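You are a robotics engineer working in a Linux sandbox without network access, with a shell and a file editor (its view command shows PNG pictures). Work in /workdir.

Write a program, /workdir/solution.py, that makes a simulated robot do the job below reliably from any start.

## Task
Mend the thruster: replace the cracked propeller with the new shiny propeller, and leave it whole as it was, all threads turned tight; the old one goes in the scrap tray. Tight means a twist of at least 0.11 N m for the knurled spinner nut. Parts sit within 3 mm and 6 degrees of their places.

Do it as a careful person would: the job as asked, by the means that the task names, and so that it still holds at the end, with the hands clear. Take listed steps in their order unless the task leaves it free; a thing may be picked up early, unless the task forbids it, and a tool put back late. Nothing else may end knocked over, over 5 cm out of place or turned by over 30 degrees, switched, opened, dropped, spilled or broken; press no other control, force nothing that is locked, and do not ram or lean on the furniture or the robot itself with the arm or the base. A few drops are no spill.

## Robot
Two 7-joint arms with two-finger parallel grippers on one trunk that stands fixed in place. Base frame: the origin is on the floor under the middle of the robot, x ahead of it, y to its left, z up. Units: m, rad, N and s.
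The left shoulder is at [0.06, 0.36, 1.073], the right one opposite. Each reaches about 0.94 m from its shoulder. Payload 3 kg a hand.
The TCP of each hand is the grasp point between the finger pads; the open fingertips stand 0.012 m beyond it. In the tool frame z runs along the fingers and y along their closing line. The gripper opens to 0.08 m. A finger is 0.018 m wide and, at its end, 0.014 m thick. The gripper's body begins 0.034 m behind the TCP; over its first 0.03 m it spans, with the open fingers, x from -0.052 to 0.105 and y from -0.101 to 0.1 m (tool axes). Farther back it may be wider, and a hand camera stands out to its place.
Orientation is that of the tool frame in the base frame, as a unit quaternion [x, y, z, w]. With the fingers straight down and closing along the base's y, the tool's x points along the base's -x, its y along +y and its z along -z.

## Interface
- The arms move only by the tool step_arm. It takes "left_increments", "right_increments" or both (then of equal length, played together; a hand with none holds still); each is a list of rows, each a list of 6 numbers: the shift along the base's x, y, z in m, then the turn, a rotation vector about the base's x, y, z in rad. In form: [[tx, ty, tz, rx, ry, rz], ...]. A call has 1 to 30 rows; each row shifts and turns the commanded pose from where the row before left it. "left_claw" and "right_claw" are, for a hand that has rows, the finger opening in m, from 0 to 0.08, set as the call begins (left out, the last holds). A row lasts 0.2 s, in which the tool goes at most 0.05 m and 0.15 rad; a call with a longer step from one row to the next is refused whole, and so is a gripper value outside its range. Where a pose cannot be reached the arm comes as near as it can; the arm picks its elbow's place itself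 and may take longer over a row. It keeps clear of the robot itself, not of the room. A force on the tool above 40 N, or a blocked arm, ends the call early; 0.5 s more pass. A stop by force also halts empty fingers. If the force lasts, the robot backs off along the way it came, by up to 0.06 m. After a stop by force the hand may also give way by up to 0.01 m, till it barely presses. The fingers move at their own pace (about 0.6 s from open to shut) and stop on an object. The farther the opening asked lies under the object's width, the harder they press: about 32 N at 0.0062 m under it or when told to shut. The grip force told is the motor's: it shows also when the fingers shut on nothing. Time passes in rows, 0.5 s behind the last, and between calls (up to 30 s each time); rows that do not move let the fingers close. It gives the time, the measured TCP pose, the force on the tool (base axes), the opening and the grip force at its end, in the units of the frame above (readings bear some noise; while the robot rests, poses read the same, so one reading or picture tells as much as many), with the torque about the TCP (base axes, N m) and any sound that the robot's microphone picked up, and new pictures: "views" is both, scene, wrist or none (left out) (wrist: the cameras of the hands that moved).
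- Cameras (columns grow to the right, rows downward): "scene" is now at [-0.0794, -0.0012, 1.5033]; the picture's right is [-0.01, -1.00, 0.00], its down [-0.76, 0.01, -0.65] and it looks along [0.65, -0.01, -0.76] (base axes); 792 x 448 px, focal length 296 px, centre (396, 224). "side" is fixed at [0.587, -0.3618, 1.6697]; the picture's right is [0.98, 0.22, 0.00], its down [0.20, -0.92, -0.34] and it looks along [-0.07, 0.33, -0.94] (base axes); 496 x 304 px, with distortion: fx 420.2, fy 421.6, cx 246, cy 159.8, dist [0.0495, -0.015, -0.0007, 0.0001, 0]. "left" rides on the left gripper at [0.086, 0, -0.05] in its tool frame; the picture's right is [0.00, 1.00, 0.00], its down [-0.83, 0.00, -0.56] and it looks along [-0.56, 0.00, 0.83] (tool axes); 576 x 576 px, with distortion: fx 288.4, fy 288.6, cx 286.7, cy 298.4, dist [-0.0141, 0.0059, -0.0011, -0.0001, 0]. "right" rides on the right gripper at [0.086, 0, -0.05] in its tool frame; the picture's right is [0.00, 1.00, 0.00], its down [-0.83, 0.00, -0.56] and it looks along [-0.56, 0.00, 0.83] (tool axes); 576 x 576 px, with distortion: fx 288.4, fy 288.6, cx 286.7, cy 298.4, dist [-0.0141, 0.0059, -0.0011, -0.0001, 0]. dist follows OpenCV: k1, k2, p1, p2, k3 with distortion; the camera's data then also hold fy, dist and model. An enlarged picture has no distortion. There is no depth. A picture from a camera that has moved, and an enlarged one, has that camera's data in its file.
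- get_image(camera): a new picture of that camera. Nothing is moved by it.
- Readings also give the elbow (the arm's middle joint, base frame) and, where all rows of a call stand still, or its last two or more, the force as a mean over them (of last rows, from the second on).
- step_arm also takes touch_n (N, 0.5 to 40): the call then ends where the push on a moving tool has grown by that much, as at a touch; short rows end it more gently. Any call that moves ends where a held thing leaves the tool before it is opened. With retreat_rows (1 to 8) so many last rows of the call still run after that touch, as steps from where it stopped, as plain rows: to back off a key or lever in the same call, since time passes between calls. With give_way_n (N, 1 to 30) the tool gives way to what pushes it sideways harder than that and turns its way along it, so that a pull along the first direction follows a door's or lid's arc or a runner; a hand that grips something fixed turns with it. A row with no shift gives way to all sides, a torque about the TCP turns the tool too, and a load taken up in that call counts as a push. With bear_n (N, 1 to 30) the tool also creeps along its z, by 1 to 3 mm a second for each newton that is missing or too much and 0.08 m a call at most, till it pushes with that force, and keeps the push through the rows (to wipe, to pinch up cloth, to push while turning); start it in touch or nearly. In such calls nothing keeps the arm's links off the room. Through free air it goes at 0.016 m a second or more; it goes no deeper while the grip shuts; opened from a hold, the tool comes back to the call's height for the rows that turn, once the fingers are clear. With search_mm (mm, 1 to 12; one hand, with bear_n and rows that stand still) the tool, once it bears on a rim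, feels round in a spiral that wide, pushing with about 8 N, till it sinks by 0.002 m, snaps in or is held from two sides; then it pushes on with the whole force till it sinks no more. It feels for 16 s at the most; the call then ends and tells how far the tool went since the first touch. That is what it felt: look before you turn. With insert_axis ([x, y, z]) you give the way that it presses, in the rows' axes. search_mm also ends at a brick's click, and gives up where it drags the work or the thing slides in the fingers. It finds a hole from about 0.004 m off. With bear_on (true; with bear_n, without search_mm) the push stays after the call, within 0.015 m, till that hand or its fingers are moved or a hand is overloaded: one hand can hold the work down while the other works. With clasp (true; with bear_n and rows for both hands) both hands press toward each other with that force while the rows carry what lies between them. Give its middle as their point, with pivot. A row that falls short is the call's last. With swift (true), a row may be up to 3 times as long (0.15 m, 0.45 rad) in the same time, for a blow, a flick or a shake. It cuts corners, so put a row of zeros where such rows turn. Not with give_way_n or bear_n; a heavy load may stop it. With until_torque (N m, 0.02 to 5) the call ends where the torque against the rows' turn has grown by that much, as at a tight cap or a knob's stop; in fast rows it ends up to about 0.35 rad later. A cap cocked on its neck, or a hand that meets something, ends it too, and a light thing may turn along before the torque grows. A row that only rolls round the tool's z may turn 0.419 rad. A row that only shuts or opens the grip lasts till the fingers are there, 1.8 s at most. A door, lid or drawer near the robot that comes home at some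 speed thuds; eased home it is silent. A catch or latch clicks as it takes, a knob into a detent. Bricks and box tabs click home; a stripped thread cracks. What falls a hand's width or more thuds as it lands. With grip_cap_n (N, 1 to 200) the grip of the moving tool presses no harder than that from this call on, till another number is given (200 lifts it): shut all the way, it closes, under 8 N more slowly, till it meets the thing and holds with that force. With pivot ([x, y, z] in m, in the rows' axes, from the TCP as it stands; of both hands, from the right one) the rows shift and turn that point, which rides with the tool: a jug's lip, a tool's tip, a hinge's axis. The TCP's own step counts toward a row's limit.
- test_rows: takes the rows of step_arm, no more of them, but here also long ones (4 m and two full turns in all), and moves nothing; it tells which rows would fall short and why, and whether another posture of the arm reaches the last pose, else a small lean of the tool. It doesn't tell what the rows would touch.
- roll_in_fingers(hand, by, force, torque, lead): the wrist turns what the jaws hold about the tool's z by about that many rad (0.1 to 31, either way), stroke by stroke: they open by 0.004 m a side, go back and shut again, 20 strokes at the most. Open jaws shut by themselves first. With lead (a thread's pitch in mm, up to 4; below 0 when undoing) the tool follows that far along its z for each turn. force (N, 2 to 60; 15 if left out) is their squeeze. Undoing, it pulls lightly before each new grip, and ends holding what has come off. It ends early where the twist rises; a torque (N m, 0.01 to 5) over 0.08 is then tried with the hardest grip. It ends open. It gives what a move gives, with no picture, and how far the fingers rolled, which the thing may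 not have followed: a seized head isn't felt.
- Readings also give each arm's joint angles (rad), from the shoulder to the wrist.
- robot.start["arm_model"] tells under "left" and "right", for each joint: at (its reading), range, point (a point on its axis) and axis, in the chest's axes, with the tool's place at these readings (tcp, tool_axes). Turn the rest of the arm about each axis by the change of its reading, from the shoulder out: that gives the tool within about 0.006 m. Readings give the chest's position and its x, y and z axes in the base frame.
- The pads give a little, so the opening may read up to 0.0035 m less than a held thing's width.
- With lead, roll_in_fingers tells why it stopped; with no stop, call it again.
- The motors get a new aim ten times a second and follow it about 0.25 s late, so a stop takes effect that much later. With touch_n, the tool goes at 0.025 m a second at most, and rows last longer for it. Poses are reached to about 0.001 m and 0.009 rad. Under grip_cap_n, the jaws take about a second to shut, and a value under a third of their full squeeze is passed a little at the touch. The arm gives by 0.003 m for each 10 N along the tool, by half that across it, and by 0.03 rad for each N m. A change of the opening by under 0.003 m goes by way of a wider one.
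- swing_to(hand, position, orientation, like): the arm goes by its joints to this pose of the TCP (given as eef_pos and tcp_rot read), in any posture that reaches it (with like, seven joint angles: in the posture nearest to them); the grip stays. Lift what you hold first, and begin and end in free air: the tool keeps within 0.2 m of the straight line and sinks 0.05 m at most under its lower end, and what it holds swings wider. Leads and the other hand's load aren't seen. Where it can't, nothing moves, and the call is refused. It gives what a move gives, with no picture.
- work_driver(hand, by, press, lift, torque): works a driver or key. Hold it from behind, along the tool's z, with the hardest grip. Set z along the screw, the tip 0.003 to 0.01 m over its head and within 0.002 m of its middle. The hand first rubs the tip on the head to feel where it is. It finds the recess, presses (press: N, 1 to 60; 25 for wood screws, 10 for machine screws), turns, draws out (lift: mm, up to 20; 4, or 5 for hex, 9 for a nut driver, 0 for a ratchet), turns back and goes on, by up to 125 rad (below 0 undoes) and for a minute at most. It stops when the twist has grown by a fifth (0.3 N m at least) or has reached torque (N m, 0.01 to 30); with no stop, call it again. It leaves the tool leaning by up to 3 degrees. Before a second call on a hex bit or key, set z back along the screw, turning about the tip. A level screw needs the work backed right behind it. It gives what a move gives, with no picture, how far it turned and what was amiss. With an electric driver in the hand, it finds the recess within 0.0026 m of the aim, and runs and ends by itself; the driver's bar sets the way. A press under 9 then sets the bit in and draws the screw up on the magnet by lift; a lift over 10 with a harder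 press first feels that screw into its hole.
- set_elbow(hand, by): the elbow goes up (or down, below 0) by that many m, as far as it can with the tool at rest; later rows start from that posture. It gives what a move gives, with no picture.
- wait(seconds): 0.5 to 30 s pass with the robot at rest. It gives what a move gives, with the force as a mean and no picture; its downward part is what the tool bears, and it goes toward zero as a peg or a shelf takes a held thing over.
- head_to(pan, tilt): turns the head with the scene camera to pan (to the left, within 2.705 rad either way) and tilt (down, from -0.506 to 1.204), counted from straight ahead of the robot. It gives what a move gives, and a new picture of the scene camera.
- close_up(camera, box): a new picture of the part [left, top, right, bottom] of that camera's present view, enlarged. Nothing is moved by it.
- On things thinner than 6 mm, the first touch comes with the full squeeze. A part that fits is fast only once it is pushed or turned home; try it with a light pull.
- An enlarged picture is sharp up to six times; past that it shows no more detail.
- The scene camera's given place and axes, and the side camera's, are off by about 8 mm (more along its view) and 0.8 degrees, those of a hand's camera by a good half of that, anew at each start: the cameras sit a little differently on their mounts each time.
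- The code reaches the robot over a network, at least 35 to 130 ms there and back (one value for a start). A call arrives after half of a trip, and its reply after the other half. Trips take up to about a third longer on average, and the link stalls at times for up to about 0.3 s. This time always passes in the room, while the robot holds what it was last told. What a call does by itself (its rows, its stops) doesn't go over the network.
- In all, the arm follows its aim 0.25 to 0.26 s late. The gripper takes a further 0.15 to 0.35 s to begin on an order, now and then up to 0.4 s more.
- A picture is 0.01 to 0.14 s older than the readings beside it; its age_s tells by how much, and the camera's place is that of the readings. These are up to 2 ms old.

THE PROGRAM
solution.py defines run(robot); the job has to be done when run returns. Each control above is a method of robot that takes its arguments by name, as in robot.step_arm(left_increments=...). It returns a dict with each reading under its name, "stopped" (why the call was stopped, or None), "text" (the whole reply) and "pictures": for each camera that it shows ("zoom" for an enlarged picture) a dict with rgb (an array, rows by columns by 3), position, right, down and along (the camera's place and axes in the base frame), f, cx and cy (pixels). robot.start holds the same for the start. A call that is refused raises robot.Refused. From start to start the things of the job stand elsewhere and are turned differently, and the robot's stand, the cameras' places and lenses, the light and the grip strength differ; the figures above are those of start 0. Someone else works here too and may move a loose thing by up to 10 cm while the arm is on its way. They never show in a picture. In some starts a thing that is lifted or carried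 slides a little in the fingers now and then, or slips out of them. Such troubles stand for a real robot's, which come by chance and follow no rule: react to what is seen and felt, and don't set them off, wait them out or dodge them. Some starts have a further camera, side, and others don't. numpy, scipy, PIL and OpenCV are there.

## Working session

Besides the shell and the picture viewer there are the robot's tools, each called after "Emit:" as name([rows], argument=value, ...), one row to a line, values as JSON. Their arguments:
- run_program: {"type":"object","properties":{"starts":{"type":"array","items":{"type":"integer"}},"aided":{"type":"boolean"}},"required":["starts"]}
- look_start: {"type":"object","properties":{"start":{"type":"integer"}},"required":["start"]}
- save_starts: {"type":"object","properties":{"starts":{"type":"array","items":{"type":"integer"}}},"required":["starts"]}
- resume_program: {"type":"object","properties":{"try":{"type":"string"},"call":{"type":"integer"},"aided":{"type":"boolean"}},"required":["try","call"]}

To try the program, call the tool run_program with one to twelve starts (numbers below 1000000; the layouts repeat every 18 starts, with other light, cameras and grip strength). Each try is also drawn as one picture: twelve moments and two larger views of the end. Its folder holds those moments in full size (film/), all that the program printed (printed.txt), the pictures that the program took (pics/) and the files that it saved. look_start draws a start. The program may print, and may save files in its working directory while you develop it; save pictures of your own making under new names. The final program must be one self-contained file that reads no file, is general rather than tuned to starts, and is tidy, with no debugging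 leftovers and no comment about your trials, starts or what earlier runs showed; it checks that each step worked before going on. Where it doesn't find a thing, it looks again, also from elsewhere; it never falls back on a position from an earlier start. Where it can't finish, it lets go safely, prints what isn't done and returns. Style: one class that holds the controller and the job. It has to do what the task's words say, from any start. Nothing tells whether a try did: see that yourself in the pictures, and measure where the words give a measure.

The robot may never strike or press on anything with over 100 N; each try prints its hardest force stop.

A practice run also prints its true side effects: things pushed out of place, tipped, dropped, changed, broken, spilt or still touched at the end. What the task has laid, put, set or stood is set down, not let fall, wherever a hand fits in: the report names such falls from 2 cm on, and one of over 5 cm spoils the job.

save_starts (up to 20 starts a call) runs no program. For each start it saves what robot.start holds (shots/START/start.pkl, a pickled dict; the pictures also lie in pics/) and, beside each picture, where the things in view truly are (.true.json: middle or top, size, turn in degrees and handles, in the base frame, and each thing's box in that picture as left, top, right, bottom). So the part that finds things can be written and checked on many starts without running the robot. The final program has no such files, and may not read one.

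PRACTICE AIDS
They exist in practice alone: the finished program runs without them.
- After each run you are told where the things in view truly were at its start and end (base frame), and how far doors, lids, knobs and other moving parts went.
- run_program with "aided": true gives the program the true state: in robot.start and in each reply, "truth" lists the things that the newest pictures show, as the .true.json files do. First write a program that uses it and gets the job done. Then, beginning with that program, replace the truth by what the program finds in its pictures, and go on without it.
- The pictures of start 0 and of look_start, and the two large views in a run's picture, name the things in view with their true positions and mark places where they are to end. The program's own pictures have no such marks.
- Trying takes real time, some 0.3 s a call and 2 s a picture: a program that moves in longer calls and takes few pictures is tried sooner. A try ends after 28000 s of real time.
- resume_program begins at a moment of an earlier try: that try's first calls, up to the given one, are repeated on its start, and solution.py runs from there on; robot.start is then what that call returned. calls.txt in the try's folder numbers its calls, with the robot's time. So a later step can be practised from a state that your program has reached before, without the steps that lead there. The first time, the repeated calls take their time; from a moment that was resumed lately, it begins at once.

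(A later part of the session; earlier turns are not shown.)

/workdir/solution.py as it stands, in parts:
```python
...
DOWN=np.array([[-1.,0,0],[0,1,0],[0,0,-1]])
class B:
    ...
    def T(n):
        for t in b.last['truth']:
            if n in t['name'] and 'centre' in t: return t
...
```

```bash
cd /workdir/runs; for s in 1 2 3 7 9; do echo == $s; grep guard 011_start$s/printed.txt | cut -c1-175 | sed 's/ \+/ /g; s/in hand/ih/' | head -24 | grep -v -e before -e above -e hover -e '^up' ; done | cut -c1-150 | head -75
```

```text
== 1
down guard t 9.8 tcp [ 0.566 -0.071 0.86 ] at [0.566, -0.071, 0.823] ih [-1. -0. 37.] yaw -45.0 tilt 0 w 0.0499 g 0.1 []
grip guard t 11.7 tcp [ 0.565 -0.071 0.86 ] at [0.566, -0.071, 0.823] ih [-1. -1. 37.] yaw -45.0 tilt 0 w 0.0243 g 40.9 []
lift guard t 12.7 tcp [ 0.566 -0.071 0.929] at [0.567, -0.07, 0.892] ih [-1. -0. 37.] yaw -45.0 tilt 0 w 0.0243 g 41.4 ['heard: pop']
carry guard t 14.1 tcp [ 0.651 -0.154 0.929] at [0.651, -0.154, 0.891] ih [-0. -0. 38.] yaw -45.0 tilt 0 w 0.0243 g 41.4 []
lower guard t 15.2 tcp [ 0.652 -0.155 0.834] at [0.653, -0.155, 0.796] ih [-1. -1. 38.] yaw -45.0 tilt 0 w 0.0243 g 41.1 []
touch guard t 17.0 tcp [ 0.652 -0.156 0.82 ] at [0.652, -0.155, 0.783] ih [-0. 0. 37.] yaw -45.0 tilt 0 w 0.0243 g 40.7 []
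open guard t 18.4 tcp [ 0.652 -0.157 0.82 ] at [0.652, -0.156, 0.782] ih [-1. 0. 38.] yaw -45.0 tilt 0 w 0.0503 g 0.0 []
down guard t 23.9 tcp [ 0.651 -0.157 0.82 ] at [0.652, -0.156, 0.782] ih [-2. 1. 38.] yaw -45.0 tilt 0 w 0.0503 g 0.2 []
grip guard t 25.6 tcp [ 0.651 -0.158 0.82 ] at [0.652, -0.156, 0.783] ih [-2. 1. 37.] yaw -45.0 tilt 0 w 0.0243 g 41.0 []
lift guard t 26.8 tcp [ 0.651 -0.158 0.931] at [0.652, -0.157, 0.894] ih [-1. -0. 37.] yaw -45.0 tilt 0 w 0.0243 g 41.9 []
carry guard t 28.2 tcp [ 0.564 -0.071 0.929] at [0.566, -0.07, 0.892] ih [-2. -0. 37.] yaw -45.0 tilt 0 w 0.0243 g 41.8 []
lower guard t 29.2 tcp [ 0.566 -0.071 0.87 ] at [0.567, -0.07, 0.833] ih [-1. -0. 37.] yaw -45.0 tilt 0 w 0.0243 g 40.9 []
touch guard t 30.7 tcp [ 0.564 -0.072 0.86 ] at [0.566, -0.071, 0.823] ih [-2. -1. 37.] yaw -45.0 tilt 0 w 0.0243 g 41.8 ['heard: snap']
open guard t 31.9 tcp [ 0.565 -0.07 0.861] at [0.566, -0.071, 0.823] ih [-1. -1. 38.] yaw -45.0 tilt 0 w 0.0504 g 0.1 []
== 2
down guard t 9.3 tcp [ 0.672 -0.036 0.86 ] at [0.672, -0.035, 0.823] ih [-1. 0. 37.] yaw -45.0 tilt 0 w 0.0501 g 0.1 []
grip guard t 11.1 tcp [ 0.672 -0.036 0.86 ] at [0.672, -0.035, 0.823] ih [-1. -0. 37.] yaw -45.0 tilt 0 w 0.0246 g 32.8 []
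lift guard t 12.1 tcp [ 0.673 -0.035 0.928] at [0.673, -0.035, 0.89] ih [-0. -0. 38.] yaw -45.0 tilt 0 w 0.0246 g 33.0 ['heard: pop']
carry guard t 13.5 tcp [ 0.757 -0.119 0.929] at [0.757, -0.119, 0.891] ih [-0. 0. 38.] yaw -45.0 tilt 0 w 0.0246 g 32.9 []
lower guard t 14.6 tcp [ 0.757 -0.122 0.83 ] at [0.757, -0.121, 0.793] ih [-0. 1. 37.] yaw -45.0 tilt 0 w 0.0246 g 32.7 []
touch guard t 16.4 tcp [ 0.757 -0.121 0.82 ] at [0.757, -0.121, 0.783] ih [ 0. -0. 37.] yaw -45.0 tilt 0 w 0.0246 g 32.9 []
open guard t 17.6 tcp [ 0.757 -0.121 0.82 ] at [0.757, -0.121, 0.782] ih [ 0. -0. 38.] yaw -45.0 tilt 0 w 0.0494 g 0.0 []
down guard t 22.9 tcp [ 0.758 -0.121 0.821] at [0.757, -0.121, 0.782] ih [ 1. 0. 39.] yaw -45.0 tilt 0 w 0.0494 g 0.0 []
grip guard t 24.6 tcp [ 0.758 -0.121 0.821] at [0.758, -0.121, 0.783] ih [-0. -0. 38.] yaw -45.0 tilt 0 w 0.0244 g 33.2 []
lift guard t 25.7 tcp [ 0.757 -0.12 0.93 ] at [0.757, -0.12, 0.891] ih [ 0. -0. 39.] yaw -45.0 tilt 0 w 0.0244 g 32.6 []
carry guard t 27.1 tcp [ 0.672 -0.035 0.93 ] at [0.672, -0.035, 0.892] ih [ 0. -0. 38.] yaw -45.0 tilt 0 w 0.0244 g 33.5 []
lower guard t 28.1 tcp [ 0.673 -0.035 0.87 ] at [0.673, -0.035, 0.832] ih [-0. -0. 38.] yaw -45.0 tilt 0 w 0.0244 g 33.4 []
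touch guard t 29.6 tcp [ 0.672 -0.035 0.861] at [0.672, -0.035, 0.823] ih [-0. -0. 38.] yaw -45.0 tilt 0 w 0.0244 g 33.2 ['heard: snap']
open guard t 30.6 tcp [ 0.672 -0.034 0.862] at [0.672, -0.035, 0.823] ih [ 1. -1. 39.] yaw -45.0 tilt 0 w 0.0498 g 0.0 []
== 3
down guard t 9.2 tcp [0.636 0. 0.86 ] at [0.636, 0.0, 0.823] ih [ 0. -0. 37.] yaw -45.0 tilt 0 w 0.0499 g 0.1 []
grip guard t 10.5 tcp [ 0.636 -0. 0.861] at [0.636, 0.0, 0.823] ih [ 0. 0. 38.] yaw -45.0 tilt 0 w 0.0235 g 34.9 []
lift guard t 11.5 tcp [0.635 0.001 0.929] at [0.635, 0.001, 0.891] ih [ 0. 0. 38.] yaw -45.0 tilt 0 w 0.0235 g 34.8 ['heard: pop']
carry guard t 13.5 tcp [ 0.799 -0.191 0.93 ] at [0.799, -0.191, 0.892] ih [-0. -0. 38.] yaw -45.0 tilt 0 w 0.0242 g 35.0 []
lower guard t 14.8 tcp [ 0.799 -0.191 0.833] at [0.799, -0.191, 0.795] ih [-0. 0. 38.] yaw -45.0 tilt 0 w 0.0238 g 34.5 []
touch guard t 16.5 tcp [ 0.799 -0.192 0.82 ] at [0.799, -0.191, 0.783] ih [-0. 0. 37.] yaw -45.0 tilt 0 w 0.0235 g 34.7 []
open guard t 17.8 tcp [ 0.798 -0.192 0.82 ] at [0.798, -0.192, 0.782] ih [ 1. 0. 38.] yaw -45.0 tilt 0 w 0.0505 g 0.0 []
down guard t 23.6 tcp [ 0.798 -0.193 0.822] at [0.798, -0.192, 0.782] ih [-1. 0. 40.] yaw -45.0 tilt 0 w 0.0505 g 0.1 []
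grip guard t 24.8 tcp [ 0.798 -0.192 0.821] at [0.798, -0.192, 0.782] ih [-0. -0. 39.] yaw -45.0 tilt 0 w 0.0245 g 35.1 []
lift guard t 26.2 tcp [ 0.797 -0.191 0.933] at [0.798, -0.191, 0.895] ih [-1. -1. 38.] yaw -45.0 tilt 0 w 0.0245 g 35.2 []
carry guard t 28.3 tcp [ 0.634 -0. 0.929] at [0.634, 0.0, 0.891] ih [-1. -0. 38.] yaw -41.0 tilt 0 w 0.0245 g 35.0 []
lower guard t 29.3 tcp [0.634 0. 0.87 ] at [0.635, 0.001, 0.831] ih [-1. -0. 39.] yaw -41.0 tilt 0 w 0.0245 g 35.2 []
touch guard t 30.9 tcp [ 0.636 -0.001 0.861] at [0.636, 0.0, 0.823] ih [-1. -0. 38.] yaw -41.0 tilt 0 w 0.0245 g 34.2 ['heard: snap']
open guard t 32.1 tcp [0.635 0. 0.861] at [0.636, 0.0, 0.823] ih [-0. -1. 38.] yaw -41.0 tilt 0 w 0.0495 g 0.0 []
== 7
down guard t 10.5 tcp [ 0.636 -0. 0.86 ] at [0.636, 0.0, 0.823] ih [ 0. 0. 37.] yaw -45.0 tilt 0 w 0.0501 g 0.1 []
grip guard t 12.2 tcp [ 0.636 -0. 0.86 ] at [0.636, 0.0, 0.823] ih [ 0. 0. 37.] yaw -45.0 tilt 0 w 0.0244 g 35.0 []
lift guard t 13.5 tcp [ 0.636 -0. 0.93 ] at [0.637, 0.0, 0.893] ih [-1. -0. 37.] yaw -45.0 tilt 0 w 0.0244 g 34.7 ['heard: pop']
carry guard t 15.5 tcp [ 0.797 -0.189 0.929] at [0.797, -0.189, 0.892] ih [-0. -0. 37.] yaw -45.0 tilt 0 w 0.0244 g 35.1 []
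lower guard t 16.9 tcp [ 0.797 -0.19 0.832] at [0.797, -0.19, 0.794] ih [-0. -0. 37.] yaw -45.0 tilt 0 w 0.0244 g 35.1 []
touch guard t 18.8 tcp [ 0.799 -0.191 0.82 ] at [0.799, -0.191, 0.783] ih [-0. -1. 37.] yaw -45.0 tilt 0 w 0.0244 g 34.7 []
open guard t 20.0 tcp [ 0.798 -0.191 0.82 ] at [0.798, -0.19, 0.782] ih [-1. 0. 38.] yaw -45.0 tilt 0 w 0.0504 g 0.1 []
down guard t 29.7 tcp [ 0.847 -0.209 0.82 ] at [0.847, -0.209, 0.782] ih [-0. -0. 37.] yaw -44.0 tilt 0 w 0.0504 g 0.0 []
grip guard t 31.4 tcp [ 0.847 -0.209 0.819] at [0.847, -0.209, 0.783] ih [-0. -0. 36.] yaw -44.0 tilt 0 w 0.0247 g 34.7 []
lift guard t 32.7 tcp [ 0.848 -0.21 0.93 ] at [0.849, -0.209, 0.893] ih [-1. -0. 37.] yaw -44.0 tilt 0 w 0.0247 g 34.6 []
carry guard t 35.2 tcp [0.635 0.002 0.932] at [0.635, 0.002, 0.895] ih [-0. 0. 37.] yaw -44.0 tilt 0 w 0.0247 g 34.8 []
lower guard t 36.3 tcp [0.634 0.001 0.869] at [0.635, 0.001, 0.832] ih [-1. -0. 37.] yaw -44.0 tilt 0 w 0.0247 g 35.3 []
touch guard t 38.0 tcp [ 0.636 -0.001 0.859] at [0.636, 0.0, 0.823] ih [-0. 0. 36.] yaw -44.0 tilt 0 w 0.0247 g 35.5 ['heard: snap']
open guard t 39.1 tcp [0.635 0.001 0.86 ] at [0.636, 0.0, 0.823] ih [ 0. -1. 37.] yaw -44.0 tilt 0 w 0.0504 g 0.0 []
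== 9
down guard t 11.2 tcp [0.55 0.451 0.86 ] at [0.55, 0.45, 0.823] ih [ 1. 0. 37.] yaw 0.0 tilt 0 w 0.0502 g 0.1 []
grip guard t 12.5 tcp [0.551 0.451 0.86 ] at [0.551, 0.45, 0.823] ih [ 1. -0. 37.] yaw 0.0 tilt 0 w 0.0243 g 38.0 ['heard: pop']
lift guard t 13.5 tcp [0.55 0.449 0.929] at [0.55, 0.448, 0.892] ih [ 1. -0. 37.] yaw 0.0 tilt 0 w 0.0243 g 38.8 []
carry guard t 15.4 tcp [0.8 0.431 0.93 ] at [0.8, 0.431, 0.893] ih [ 0. -0. 37.] yaw 0.0 tilt 0 w 0.0243 g 38.5 []
lower guard t 16.6 tcp [0.801 0.43 0.834] at [0.801, 0.43, 0.796] ih [ 1. -0. 38.] yaw 0.0 tilt 0 w 0.0243 g 37.8 []
touch guard t 18.3 tcp [0.8 0.43 0.819] at [0.8, 0.43, 0.783] ih [-0. -0. 36.] yaw 0.0 tilt 0 w 0.0243 g 37.6 []
open guard t 19.5 tcp [0.8 0.43 0.819] at [0.8, 0.43, 0.782] ih [-0. -0. 37.] yaw 0.0 tilt 0 w 0.0501 g 0.1 []
down guard t 31.3 tcp [0.855 0.491 0.82 ] at [0.864, 0.501, 0.782] ih [-10. -9. 38.] yaw -1.0 tilt 0 w 0.0501 g 0.1 []
grip guard t 33.0 tcp [0.855 0.491 0.819] at [0.855, 0.501, 0.783] ih [-10. 0. 36.] yaw -1.0 tilt 0 w 0.0243 g 38.0 []
lift guard t 34.1 tcp [0.853 0.491 0.93 ] at [0.853, 0.501, 0.894] ih [-10. 0. 36.] yaw -1.0 tilt 0 w 0.0243 g 38.1 []
carry guard t 37.4 tcp [0.541 0.44 0.929] at [0.541, 0.45, 0.893] ih [-11. -0. 36.] yaw -1.0 tilt 0 w 0.0243 g 37.5 []
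```

```bash
cd /workdir/runs; for s in 1 2 3 5 7 8 9 10; do echo == $s; grep -m1 -B3 -A1 -e LOST -e 'stops so far' 011_start$s/printed.txt | sed 's/ \+/ /g; s/in hand/ih/' | cut -c1-190 ; done; echo; grep -h LOST 011_start*/printed.txt | grep -v 'stops so far' | sed 's/ \+/ /g' | cut -c1-150
```

```text
== 1
open guard t 59.3 tcp [ 0.565 -0.071 0.859] at [0.566, -0.071, 0.823] ih [-1. -0. 36.] yaw -45.0 tilt 0 w 0.0504 g 0.1 []
up guard t 60.3 tcp [ 0.567 -0.07 0.931] at [0.566, -0.071, 0.823] ih [ 2. 0. 108.] yaw -45.0 tilt 0 w 0.0504 g 0.1 []
before shiny t 60.3 tcp [ 0.567 -0.07 0.931] at [0.716, -0.241, 0.753] ih [ 15. -226. 179.] yaw 150.0 tilt 0 w 0.0504 g 0.1 []
above shiny t 62.4 tcp [ 0.578 -0.082 0.859] at [0.716, -0.241, 0.753] ih [ 17. -210. 104.] yaw 150.0 tilt 0 w 0.0557 g 0.3 ['heard: pop', 'stops so far: 1, the hardest at 43 N', 'stopped in
hover shiny t 63.3 tcp [ 0.591 -0.091 0.862] at [0.716, -0.241, 0.753] ih [ 22. -196. 105.] yaw 150.0 tilt 0 w 0.0608 g 0.2 ['stops so far: 2, the hardest at 43 N', 'stopped in row 2 (right 
== 2
== 3
open guard t 60.3 tcp [0.636 0. 0.86 ] at [0.636, 0.0, 0.823] ih [ 0. 0. 37.] yaw -37.0 tilt 0 w 0.0505 g 0.0 []
up guard t 61.3 tcp [ 0.635 -0.001 0.932] at [0.636, 0.0, 0.823] ih [ -1. -0. 110.] yaw -37.0 tilt 0 w 0.0505 g 0.1 []
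before shiny t 61.3 tcp [ 0.635 -0.001 0.932] at [0.742, -0.102, 0.753] ih [ -4. -147. 180.] yaw -133.0 tilt 0 w 0.0505 g 0.1 []
above shiny t 63.6 tcp [ 0.65 -0.012 0.86 ] at [0.742, -0.102, 0.753] ih [ 1. -130. 105.] yaw -133.0 tilt 0 w 0.0567 g 2.5 ['heard: pop', 'stops so far: 1, the hardest at 42 N', 'stopped in 
hover shiny t 64.8 tcp [ 0.665 -0.018 0.862] at [0.742, -0.102, 0.753] ih [ 8. -116. 106.] yaw -133.0 tilt 0 w 0.062 g 3.0 ['stops so far: 2, the hardest at 42 N', 'stopped in row 3 (right h
== 5
open guard t 53.4 tcp [ 0.566 -0.072 0.859] at [0.566, -0.071, 0.823] ih [-0. 1. 36.] yaw -45.0 tilt 0 w 0.0504 g 0.0 []
up guard t 54.4 tcp [ 0.566 -0.071 0.93 ] at [0.566, -0.071, 0.823] ih [ 0. 0. 107.] yaw -45.0 tilt 0 w 0.0504 g 0.1 []
before shiny t 54.4 tcp [ 0.566 -0.071 0.93 ] at [0.636, -0.273, 0.753] ih [ 94. -192. 177.] yaw -148.0 tilt 0 w 0.0504 g 0.1 []
above shiny t 56.5 tcp [ 0.591 -0.13 0.867] at [0.636, -0.273, 0.753] ih [ 73. -134. 110.] yaw -148.0 tilt 0 w 0.0504 g 0.1 ['heard: pop', 'stops so far: 1, the hardest at 44 N', 'stopped in
hover shiny t 58.1 tcp [ 0.641 -0.269 0.791] at [0.636, -0.273, 0.753] ih [ 6. 1. 38.] yaw -148.0 tilt 0 w 0.0553 g 0.0 ['stops so far: 1, the hardest at 44 N']
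== 7
open guard t 67.5 tcp [0.635 0. 0.86 ] at [0.636, 0.0, 0.823] ih [-0. -1. 37.] yaw -44.0 tilt 0 w 0.0507 g 0.1 []
up guard t 68.5 tcp [ 0.635 -0.001 0.93 ] at [0.636, 0.0, 0.823] ih [ -1. -1. 107.] yaw -44.0 tilt 0 w 0.0507 g 0.2 []
before shiny t 68.5 tcp [ 0.635 -0.001 0.93 ] at [0.714, -0.106, 0.753] ih [ 18. -131. 177.] yaw 92.0 tilt 0 w 0.0507 g 0.2 []
above shiny t 71.2 tcp [ 0.676 -0.05 0.869] at [0.714, -0.106, 0.753] ih [ 15. -71. 114.] yaw 92.0 tilt 0 w 0.0556 g 3.7 ['heard: pop', 'stops so far: 1, the hardest at 42 N', 'stopped in ro
hover shiny t 72.3 tcp [ 0.68 -0.05 0.869] at [0.714, -0.106, 0.753] ih [ 20. -70. 112.] yaw 92.0 tilt 0 w 0.0597 g 3.4 ['stops so far: 2, the hardest at 52 N', 'stopped in row 2 (right hand
== 8
down shiny t 51.7 tcp [ 0.722 -0.167 0.785] at [0.718, -0.162, 0.753] ih [ 0. 9. 31.] yaw 94.0 tilt 0 w 0.0497 g 0.1 []
grip shiny t 53.1 tcp [ 0.723 -0.167 0.785] at [0.718, -0.162, 0.753] ih [ 1. 9. 31.] yaw 94.0 tilt 0 w 0.0 g 25.6 []
lift shiny t 54.2 tcp [ 0.717 -0.167 0.86 ] at [0.718, -0.162, 0.753] ih [ -5. 4. 107.] yaw 94.0 tilt 0 w 0.0 g 26.0 []
LOST shiny t 55.8 tcp [ 0.717 -0.167 0.861] at [0.718, -0.162, 0.753] ih [ -5. 4. 108.] yaw 94.0 tilt 0 w 0.0 g 26.3 []
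before shiny t 57.1 tcp [ 0.717 -0.167 0.861] at [0.718, -0.162, 0.753] ih [ -5. 4. 108.] yaw 94.0 tilt 0 w 0.0 g 25.3 []
== 9
open guard t 69.6 tcp [0.55 0.45 0.865] at [0.55, 0.45, 0.824] ih [-0. -0. 41.] yaw -1.0 tilt 0 w 0.0497 g 0.1 []
up guard t 70.6 tcp [0.55 0.451 0.931] at [0.55, 0.45, 0.824] ih [ 1. 0. 107.] yaw -1.0 tilt 0 w 0.0497 g 0.0 []
before shiny t 70.6 tcp [0.55 0.451 0.931] at [0.705, 0.436, 0.753] ih [ 16. -155. 178.] yaw -95.0 tilt 0 w 0.0497 g 0.0 []
above shiny t 72.8 tcp [0.586 0.45 0.864] at [0.705, 0.436, 0.753] ih [ 15. -122. 107.] yaw -95.0 tilt 0 w 0.0564 g 1.8 ['stops so far: 1, the hardest at 40 N', 'stopped in row 3 (left hand)
hover shiny t 73.9 tcp [0.589 0.45 0.863] at [0.705, 0.436, 0.753] ih [ 16. -122. 103.] yaw -95.0 tilt 0 w 0.06 g 4.4 ['stops so far: 2, the hardest at 41 N', 'stopped in row 2 (left hand): 
== 10
open guard t 56.7 tcp [ 0.635 -0.001 0.873] at [0.636, 0.0, 0.824] ih [-1. -0. 49.] yaw -41.0 tilt 0 w 0.0504 g 0.1 []
up guard t 57.7 tcp [0.637 0. 0.929] at [0.636, 0.0, 0.824] ih [ 0. 1. 105.] yaw -41.0 tilt 0 w 0.0504 g 0.0 []
before shiny t 57.7 tcp [0.637 0. 0.929] at [0.782, -0.134, 0.753] ih [ -9. -197. 177.] yaw 23.0 tilt 0 w 0.0504 g 0.0 []
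above shiny t 60.0 tcp [ 0.685 -0.042 0.87 ] at [0.782, -0.134, 0.753] ih [ -3. -138. 112.] yaw 23.0 tilt 0 w 0.0577 g 3.9 ['stops so far: 1, the hardest at 40 N', 'stopped in row 4 (right h
hover shiny t 61.0 tcp [ 0.688 -0.041 0.869] at [0.782, -0.134, 0.753] ih [ 3. -138. 109.] yaw 23.0 tilt 0 w 0.0584 g 4.6 ['stops so far: 2, the hardest at 42 N', 'stopped in row 2 (right ha

LOST shiny t 94.1 tcp [ 0.67 -0.162 0.861] at [0.611, -0.126, 0.753] in hand [ 16. 68. 108.] yaw -172.0 tilt 0 w 0.0002 g 25.6 []
LOST shiny t 98.5 tcp [ 0.635 -0.13 0.861] at [0.643, -0.145, 0.753] in hand [ 5. -16. 108.] yaw -143.0 tilt 0 w 0.0 g 31.1 []
LOST shiny t 106.8 tcp [ 0.671 -0.163 0.862] at [0.688, -0.175, 0.753] in hand [ -4. -21. 109.] yaw 38.0 tilt 0 w 0.0 g 28.1 []
LOST shiny t 55.8 tcp [ 0.717 -0.167 0.861] at [0.718, -0.162, 0.753] in hand [ -5. 4. 108.] yaw 94.0 tilt 0 w 0.0 g 26.3 []
LOST shiny t 65.5 tcp [ 0.717 -0.168 0.861] at [0.718, -0.162, 0.753] in hand [ -6. 4. 108.] yaw 94.0 tilt 0 w 0.0 g 25.5 []
LOST shiny t 75.1 tcp [ 0.718 -0.167 0.86 ] at [0.718, -0.162, 0.753] in hand [ -5. 4. 107.] yaw 94.0 tilt 0 w 0.0001 g 25.3 []
LOST shiny t 84.6 tcp [ 0.717 -0.166 0.86 ] at [0.718, -0.162, 0.753] in hand [ -4. 3. 107.] yaw 94.0 tilt 0 w 0.0001 g 25.9 []
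```

```bash
cd /workdir/runs; cat > ../tmp/sl.py <<'E'
import re,glob,numpy as np
for s in range(1,13):
    prev=None
    for l in open(f'011_start{s}/printed.txt'):
        m=re.match(r'(\w+)\s+(\w+)\s+t\s*([\d.]+) tcp \[(.*?)\] at \[(.*?)\] in hand \[(.*?)\] yaw (\S+) tilt (\S+) w (\S+) g (\S+) (.*)',l)
        if not m or 'stops so far' in l: continue
        tag,n,t,tcp,at,ih,yaw,tilt,w,g,e=m.groups()
        cur=(tag,np.array(ih.split(),float),float(yaw),float(tilt),float(w),np.array(at.split(','),float),np.array(tcp.split(),float))
        if prev and tag in('lift','carry','lower','touch') and prev[4]>0.01:
            d=cur[1]-prev[1]
            if np.abs(d).max()>2.5 or abs(cur[2]-prev[2])>2 or abs(cur[3]-prev[3])>1: print(s,tag,n,t,'d',d,'yaw',prev[2],cur[2],'tilt',prev[3],cur[3],'w',prev[4],w,e[:60])
        if prev and tag in('above','hover','down','before') and n==pn and np.linalg.norm(cur[5]-prev[5])>0.004: print(s,'MOVED',tag,n,t,np.round(cur[5]-prev[5],3),'yaw',prev[2],cur[2],'tcp before',prev[6],'after',cur[6],'thing was',prev[5])
        prev=cur; pn=n
E
python3 ../tmp/sl.py
```

```text
3 carry guard 28.3 d [0. 1. 0.] yaw -45.0 -41.0 tilt 0.0 0.0 w 0.0245 0.0245 []
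3 carry guard 41.7 d [ 1. -1.  1.] yaw -41.0 -37.0 tilt 0.0 0.0 w 0.0245 0.0245 []
6 lift guard 24.8 d [ 0. -1.  6.] yaw -45.0 -45.0 tilt 0.0 1.0 w 0.0244 0.0244 []
6 lift guard 37.5 d [-1. -1.  5.] yaw -45.0 -45.0 tilt 0.0 1.0 w 0.0245 0.0245 ['heard: pop']
6 lift shiny 105.2 d [ -2. -15.  93.] yaw -27.0 38.0 tilt 0.0 4.0 w 0.0167 0.0 []
7 MOVED hover guard 24.3 [ 0.049 -0.019  0.   ] yaw -45.0 -44.0 tcp before [ 0.798 -0.19   0.929] after [ 0.798 -0.19   0.85 ] thing was [ 0.798 -0.19   0.782]
8 lower guard 15.2 d [-1.  4. -1.] yaw -45.0 -44.0 tilt 0.0 5.0 w 0.0244 0.025 []
8 lower guard 28.6 d [ 1. -6. -2.] yaw -42.0 -41.0 tilt 8.0 1.0 w 0.0244 0.0242 []
8 lower guard 41.7 d [-4.  4. -3.] yaw -41.0 -39.0 tilt 0.0 9.0 w 0.0245 0.0247 []
8 MOVED hover shiny 47.9 [-0.018  0.003  0.   ] yaw 113.0 94.0 tcp before [ 0.736 -0.17   0.86 ] after [ 0.736 -0.17   0.79 ] thing was [ 0.736 -0.165  0.753]
9 MOVED hover guard 23.3 [0.047 0.052 0.   ] yaw 0.0 -1.0 tcp before [0.8   0.43  0.931] after [0.801 0.431 0.85 ] thing was [0.8   0.43  0.782]
9 MOVED above guard 25.6 [0.017 0.019 0.   ] yaw -1.0 -1.0 tcp before [0.801 0.431 0.85 ] after [0.847 0.482 0.93 ] thing was [0.847 0.482 0.782]
9 lower guard 38.3 d [ 0. -1.  0.] yaw -1.0 0.0 tilt 0.0 3.0 w 0.0243 0.0238 []
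10 lower guard 14.2 d [-1.  3. -2.] yaw -45.0 -44.0 tilt 1.0 5.0 w 0.0245 0.0245 []
10 carry guard 25.9 d [-1. -3. -1.] yaw -41.0 -39.0 tilt 7.0 3.0 w 0.0241 0.0245 []
10 lower guard 27.6 d [ 1. -1.  0.] yaw -39.0 -39.0 tilt 3.0 1.0 w 0.0245 0.0245 []
10 lower guard 54.5 d [ 0. -4.  0.] yaw -40.0 -40.0 tilt 7.0 2.0 w 0.0241 0.0245 []
11 carry guard 26.5 d [0. 0. 0.] yaw -45.0 -48.0 tilt 0.0 0.0 w 0.0245 0.0245 []
11 lower shiny 80.9 d [-1. -1.  0.] yaw 168.0 165.0 tilt 1.0 1.0 w 0.0175 0.0174 []
11 carry shiny 92.5 d [12. 62. 94.] yaw 165.0 -172.0 tilt 0.0 0.0 w 0.0171 0.0002 ['heard: thud']
12 lift shiny 96.9 d [ -1. -15.  94.] yaw -127.0 -143.0 tilt 1.0 0.0 w 0.017 0.0 []
```

```bash
cd /workdir; df -h . | tail -1; free -g | head -2; python3 -c "import cv2,scipy,numpy;print(cv2.__version__,scipy.__version__,numpy.__version__)"; cat > tmp/collect.py <<'E'
import numpy as np, cv2, pickle, traceback
from scipy.spatial.transform import Rotation as Rot
Z=np.array([0,0,1.]); DOWN=np.array([[-1.,0,0],[0,1,0],[0,0,-1]]); D=np.radians
def Rz(a): return Rot.from_rotvec([0,0,a]).as_matrix()
def Ry(a): return Rot.from_rotvec([0,a,0]).as_matrix()
def tool(yaw,lean=0): return Rz(yaw)@Ry(-lean)@DOWN
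MOUNT=np.array([[0,1,0],[-.8278,0,-.5611],[-.5611,0,.8278]])
class Lost(Exception): pass
class J:
    def __init__(s,robot):
        s.r=robot; s.T={}; s.take(robot.start); s.f=open('log.txt','w'); s.shots=[]; s.held=None
    def take(s,o):
        s.o=o
        for t in o.get('truth',[]):
            if 'centre' in t: s.T[[k for k in('shiny','cracked','nut','guard','tray','leaflet') if k in t['name']][0]]=t
        return o
    def use(s,h):
        s.h=h; s.p=s.pos(); s.R=s.rot(); s.yaw=np.arctan2(-s.R[1,0],-s.R[0,0]); s.lean=0
    def pos(s): return np.array(s.o[s.h+'_eef_pos'])
    def rot(s): return Rot.from_quat(s.o[s.h+'_tcp_rot']).as_matrix()
    def log(s,tag):
        o=s.o; h=s.h; t=o['text'].split('\n'); i=[k for k,l in enumerate(t) if l.startswith('head pan')]
        ex=[l[:70] for l in t[i[0]+1:]] if i else []
        ih=''
        if s.held:
            t=s.T[s.held]; ih='%s at %s ih %s yaw %.0f tilt %s'%(s.held,t['centre'],np.round(s.rot().T@(t['centre']-s.pos())*1000),(t['yaw']-np.degrees(s.yaw)+180)%360-180,t['tilt'])
        print('%-7s t%.1f'%(tag,o['time']),o[h+'_eef_pos'],'yaw %.0f'%np.degrees(s.yaw),'F',o.get(h+'_mean force',o[h+'_contact_force']),'Mz',o[h+'_moment'][2],'w',o[h+'_gripper_width'],'j7',o[h+'_joint angles'][6],ih,ex,file=s.f,flush=True)
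    def step(s,rows,claw=None,**kw):
        a={s.h+'_increments':[list(map(float,r)) for r in rows]}
        if claw is not None: a[s.h+'_claw']=claw
        return s.take(s.r.step_arm(**a,**kw))
    def go(s,p=None,yaw=None,lean=None,step=0.04,turn=None,tag='go',**kw):
        p=s.p if p is None else np.array(p,float); yaw=s.yaw if yaw is None else yaw; lean=s.lean if lean is None else lean
        d=p-s.p
        if turn is None: turn=0.14
        n=max(1,int(np.ceil(max(np.linalg.norm(d)/step,(abs(yaw-s.yaw)+abs(lean-s.lean))/turn))))
        Rs=[s.R]+[tool(s.yaw+(yaw-s.yaw)*k/n,s.lean+(lean-s.lean)*k/n) for k in range(1,n+1)]
        rows=[np.r_[d/n,Rot.from_matrix(b@a.T).as_rotvec()] for a,b in zip(Rs,Rs[1:])]
        for k in range(0,n,30):
            s.step(rows[k:k+30],**kw)
            if s.o['stopped']: break
        if s.o['stopped']:
            L=d@d
            if 'changed by as much' in s.o['stopped'] and L>1e-8 and yaw==s.yaw: s.p=s.p+d*np.clip((s.pos()-s.p)@d/L,0,1)
            else:
                s.p=s.pos(); s.R=s.rot(); y=np.arctan2(-s.R[0,1],s.R[1,1]); m=(s.yaw+yaw)/2; s.yaw=m+(y-m+np.pi)%(2*np.pi)-np.pi
        else: s.p=p; s.R=Rs[-1]; s.yaw=yaw; s.lean=lean
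        s.log(tag); return s.o['stopped']
    def settle(s):
        for i in range(3):
            e=s.p-s.pos()
            if np.linalg.norm(e[:2])<0.0004: break
            s.step([np.r_[e*0.7,0,0,0]])
    def claw(s,w): s.step([np.zeros(6)],claw=w); s.log('claw')
    def width(s): return s.o[s.h+'_gripper_width']
    def shot(s,tag,P=None,r=None):
        if P is None: box=[0,0,576,576]
        else:
            R=s.rot(); q=MOUNT@(R.T@(np.array(P)-s.pos())-[0.086,0,-0.05]); half=int(np.clip(288*r/q[2],48,288))
            u,v=np.clip(288+288*q[:2]/q[2]+[0,8],half,576-half).astype(int); box=[int(u-half),int(v-half),int(u+half),int(v+half)]
        last=s.o
        o=s.r.close_up(camera=s.h,box=box); pic=dict(o['pictures']['zoom']); s.take(o); s.o=last
        pic['png']=cv2.imencode('.png',pic.pop('rgb'))[1].tobytes()
        s.shots.append(dict(tag=tag,pic=pic,T=dict(s.T),p=s.pos(),R=s.rot(),w=s.width(),box=box))
    def at(s,n):
        t=s.T[n]; c=np.array(t['centre'])
        if n in('shiny','cracked'): c=c-Rz(D(t['yaw']))@[0.006,0,0]
        return c*[1,1,0],t['foot_top_z'][0]
    def check(s):
        if s.width()<0.01:
            s.take(s.r.wait(seconds=2)); s.log('LOST'); s.shot('lost'); raise Lost
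    def pick(s,n,dz,yaw,r):
        for k in range(4):
            P,z=s.at(n)
            s.go(np.r_[s.p[:2],max(s.p[2],0.89)]); s.go(P+Z*max(0.89,z+dz+0.05),yaw,claw=0.05); s.go(P+Z*(z+dz+0.04)); s.take(s.r.wait(seconds=1))
            s.shot('hover_'+n,P+Z*(z+dz/2),r)
            if np.linalg.norm(s.at(n)[0]-P)>0.003: print('MOVED',n,np.round(s.at(n)[0]-P,3),file=s.f); continue
            s.go(P+Z*(z+dz+0.015)); s.go(P+Z*(z+dz),step=0.005,touch_n=5); s.settle()
            if np.linalg.norm(s.at(n)[0]-P)<0.003: break
            print('MOVED late',n,file=s.f)
        s.shot('open_'+n,P+Z*(z+dz/2),r); s.held=n; s.claw(0.0); s.shot('grip_'+n,P+Z*(z+dz/2),r)
    def carry(s,n,dest,zc,zlow,yaw,r,dz):
        s.go(np.r_[s.p[:2],zc],step=0.02,tag='lift'); s.check()
        s.go(dest+Z*zc,yaw,tag='carry'); s.check()
        s.go(dest+Z*zlow,step=0.02,tag='lower'); s.check(); s.settle()
        s.shot('held_'+n,s.pos()-Z*dz/2,r)
    def setdown(s):
        s.go(s.p-Z*0.03,step=0.005,touch_n=3,tag='touch'); s.claw(0.045); s.go(s.p+Z*0.04,tag='up'); s.held=None
    def retry(s,n,job,first=None):
        for k in range(3):
            try:
                if first and k==0: first()
                else:
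                    if s.T[n]['tilt']>8: raise RuntimeError('tipped '+n+str(s.T[n]))
                    s.pick(n,*s.grips[n])
                return job()
            except Lost: s.held=None
    def j7(s): return s.o[s.h+'_joint angles'][6]
    def ends(s):
        a,b=[s.yaw+(1 if s.h=='left' else -1)*(j-s.j7()) for j in(-3.25,1.7)]
        return min(a,b),max(a,b)
    def run(s):
        C,_=s.at('guard'); C=np.array([{0.636:0.6364,0.566:0.5657,0.672:0.6718,0.601:0.601,0.707:0.7071}.get(round(C[0],3),C[0]),{0.071:0.0707,0.035:0.0354}.get(abs(round(C[1],3)),abs(C[1]))*np.sign(C[1]),0]); ty=D(s.T['guard']['yaw'])
        h='left' if C[1]>0.2 else 'right'; sg=1 if h=='left' else -1
        s.use('left' if h=='right' else 'right'); s.go([0.33,-0.3*sg,1.25]); s.use(h)
        f=Rz(ty)@[0,1,0]; side=Rz(ty)@[1,0,0]; y0=ty+np.pi/2
        s.go(np.r_[s.p[:2],1.12]); s.go(C+[-0.03,0,1.12],0); s.shot('top'); s.go(C+[0.0,0,1.12]+side*0.12,y0,-D(20)); s.shot('top')
        s.go(C+Z*1.05,y0,0)
        G=C+Z*0.82
        for dy,lean,z in ((0,0,0.90),(0,25,0.90),(-90,0,0.90),(-90,-25,0.92),(90 if h=='right' else -180,0,0.90),(170 if h=='right' else -260,0,0.92)):
            s.go(C+Z*z,y0+D(dy),D(lean)); s.shot('cal',G,0.062)
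        s.go(C+Z*0.92,y0,0)
        P0,_=s.at('shiny')
        cands=[C+side*a+f*b for a in np.arange(0.1,0.3,0.01) for b in(-0.09,-0.06,-0.03,0)]
        GP=min([c for c in cands if np.linalg.norm(c-P0)>0.135 and np.linalg.norm(c-C)>0.135],key=lambda c:np.linalg.norm(c-C))
        cands+=[C+side*a+f*b for a in np.arange(-0.06,0.1,0.01) for b in(-0.11,)]
        NP=min([c for c in cands if np.linalg.norm(c-P0)>0.07 and np.linalg.norm(c-C)>0.11 and np.linalg.norm(c-GP)>0.13],key=lambda c:np.linalg.norm(c-C))
        print('spots',Rz(-ty)@(GP-C),Rz(-ty)@(NP-C),Rz(-ty)@(P0-C),file=s.f)
        yw=y0-np.pi/2
        s.grips={'guard':(0.080,y0,0.062),'nut':(0.0135,yw,0.025),'cracked':(0.0275,yw,0.04),'shiny':(0.0275,yw,0.04)}
        s.retry('guard',lambda:(s.carry('guard',GP,0.925,0.835,y0,0.062,0.08),s.setdown()))
        def undo():
            s.go(np.r_[s.p[:2],0.89]); s.go(C+Z*0.89,yw); s.go(C+Z*0.86); s.shot('onshaft',C+Z*0.81,0.04); s.go(C+Z*0.8275,claw=0.036,step=0.01); s.settle(); s.held='nut'
            lo,hi=s.ends()
            for k in range(14):
                s.go(yaw=lo,turn=0.4,tag='back'); s.settle(); s.claw(0.0)
                s.go(s.p+Z*(hi-lo)/2/np.pi*0.001,hi,turn=0.3,tag='undo')
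                z=s.p.copy()
                if k>=5:
                    if not s.go(z+Z*0.005,step=0.0025,touch_n=4,tag='pull'): break
                    s.go(z)
                s.claw(0.036)
            s.shot('grip_nut',s.pos(),0.025)
        s.retry('nut',lambda:(s.carry('nut',NP,0.865,0.768,yw,0.025,0.0),s.setdown()),undo)
        TP=np.array(s.T['tray']['centre'])*[1,1,0]
        def scrap():
            s.go(np.r_[s.p[:2],0.865],step=0.01,tag='lift'); s.check(); s.go(TP+Z*0.865,y0,tag='carry'); s.check(); s.shot('tray')
            s.carry('cracked',np.array(s.T['tray']['centre'])*[1,1,0],0.86,0.785,y0,0.04,0.02); s.setdown()
        s.retry('cracked',scrap)
        def fit():
            s.carry('shiny',C,0.87,0.86,yw,0.04,0.02)
            s.go(C+Z*0.805,step=0.005,touch_n=6,tag='insert'); s.shot('in_shiny',C+Z*0.81,0.04); s.claw(0.04); s.go(C+Z*0.86); s.held=None; s.shot('on_shiny',C+Z*0.81,0.04)
        s.retry('shiny',fit)
        def screw():
            s.carry('nut',C,0.865,0.85,yw,0.025,0.0)
            lo,hi=s.ends(); s.go(yaw=hi,turn=0.4); s.check(); s.settle()
            s.go(C+Z*0.825,step=0.003,touch_n=4,tag='start')
            for k in range(12):
                st=s.go(s.p-Z*(hi-lo)/2/np.pi*0.001,lo,turn=0.3,tag='screw',until_torque=0.15)
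                if st: break
                s.claw(0.036); s.go(yaw=hi,turn=0.4,tag='back'); s.settle(); s.claw(0.0)
            s.claw(0.04); s.go(C+Z*0.86); s.go(yaw=yw,turn=0.4); s.shot('on_nut',C+Z*0.81,0.04); s.held=None
        s.retry('nut',screw)
        def cover():
            s.carry('guard',C,0.925,0.88,y0,0.062,0.08)
            s.go(C+Z*0.85,step=0.004,touch_n=9,tag='snap'); s.claw(0.05); s.go(C+Z*0.90); s.shot('on_guard',G,0.062)
        s.retry('guard',cover)
def run(robot):
    j=J(robot)
    try: j.run()
    except Exception: print(traceback.format_exc()[-400:])
    pickle.dump(j.shots,open('shots.pkl','wb'))
E
cp tmp/collect.py solution.py
```

```text
/dev/vda        252G  1.7G   80G   3% /
               total        used        free      shared  buff/cache   available
Mem:               3           0           3           0           0           3
4.12.0 1.16.1 2.3.5
```

Emit:
run_program(starts=[6,9], aided=true)

```text
start 6: the program ran to its end; ended at 363 s after 262 calls; force stops 1, the hardest at 40 N; side effects: none; picture: runs/012_start6/film.png
truly, at the start (base frame, m): shiny propeller middle [0.582, -0.11, 0.753], turned -25.0 degrees; knurled spinner nut middle [0.636, 0.0, 0.825], turned -45.0 degrees; duct guard middle [0.636, 0.0, 0.823], turned -45.0 degrees; cracked propeller middle [0.641, -0.004, 0.801], turned -45.0 degrees; scrap tray top [0.485, 0.049, 0.744], turned -50.0 degrees; thruster leaflet middle [0.76, 0.12, 0.873], turned -46.0 degrees; scrap tray middle [0.485, 0.049, 0.752], turned -50.0 degrees
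truly, at the end (base frame, m): shiny propeller middle [0.641, -0.002, 0.801], turned -25.0 degrees; knurled spinner nut middle [0.636, 0.0, 0.825], turned 58.0 degrees; duct guard middle [0.636, 0.0, 0.823], turned -45.0 degrees; cracked propeller middle [0.489, 0.052, 0.757], turned 45.0 degrees; scrap tray top [0.485, 0.049, 0.744], turned -50.0 degrees; thruster leaflet middle [0.76, 0.12, 0.873], turned -46.0 degrees; scrap tray middle [0.485, 0.049, 0.752], turned -50.0 degrees

start 9: the program ran to its end; ended at 285 s after 229 calls; force stops 3, the hardest at 40 N; side effects: none; picture: runs/012_start9/film.png
truly, at the start (base frame, m): shiny propeller middle [0.705, 0.436, 0.753], turned -95.0 degrees; knurled spinner nut middle [0.55, 0.45, 0.825], turned 0.0 degrees; duct guard middle [0.55, 0.45, 0.823], turned 0.0 degrees; cracked propeller middle [0.556, 0.45, 0.801], turned 0.0 degrees; scrap tray top [0.395, 0.379, 0.744], turned 17.0 degrees; thruster leaflet middle [0.523, 0.62, 0.873], turned 2.0 degrees; scrap tray middle [0.395, 0.379, 0.752], turned 17.0 degrees
truly, at the end (base frame, m): shiny propeller middle [0.548, 0.445, 0.801], turned -106.0 degrees; knurled spinner nut middle [0.542, 0.337, 0.751], turned 0.0 degrees; duct guard middle [0.55, 0.45, 0.823], turned 0.0 degrees; cracked propeller middle [0.396, 0.385, 0.757], turned 90.0 degrees; scrap tray top [0.395, 0.379, 0.744], turned 17.0 degrees; thruster leaflet middle [0.523, 0.62, 0.873], turned 2.0 degrees; scrap tray middle [0.395, 0.379, 0.752], turned 17.0 degrees
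```

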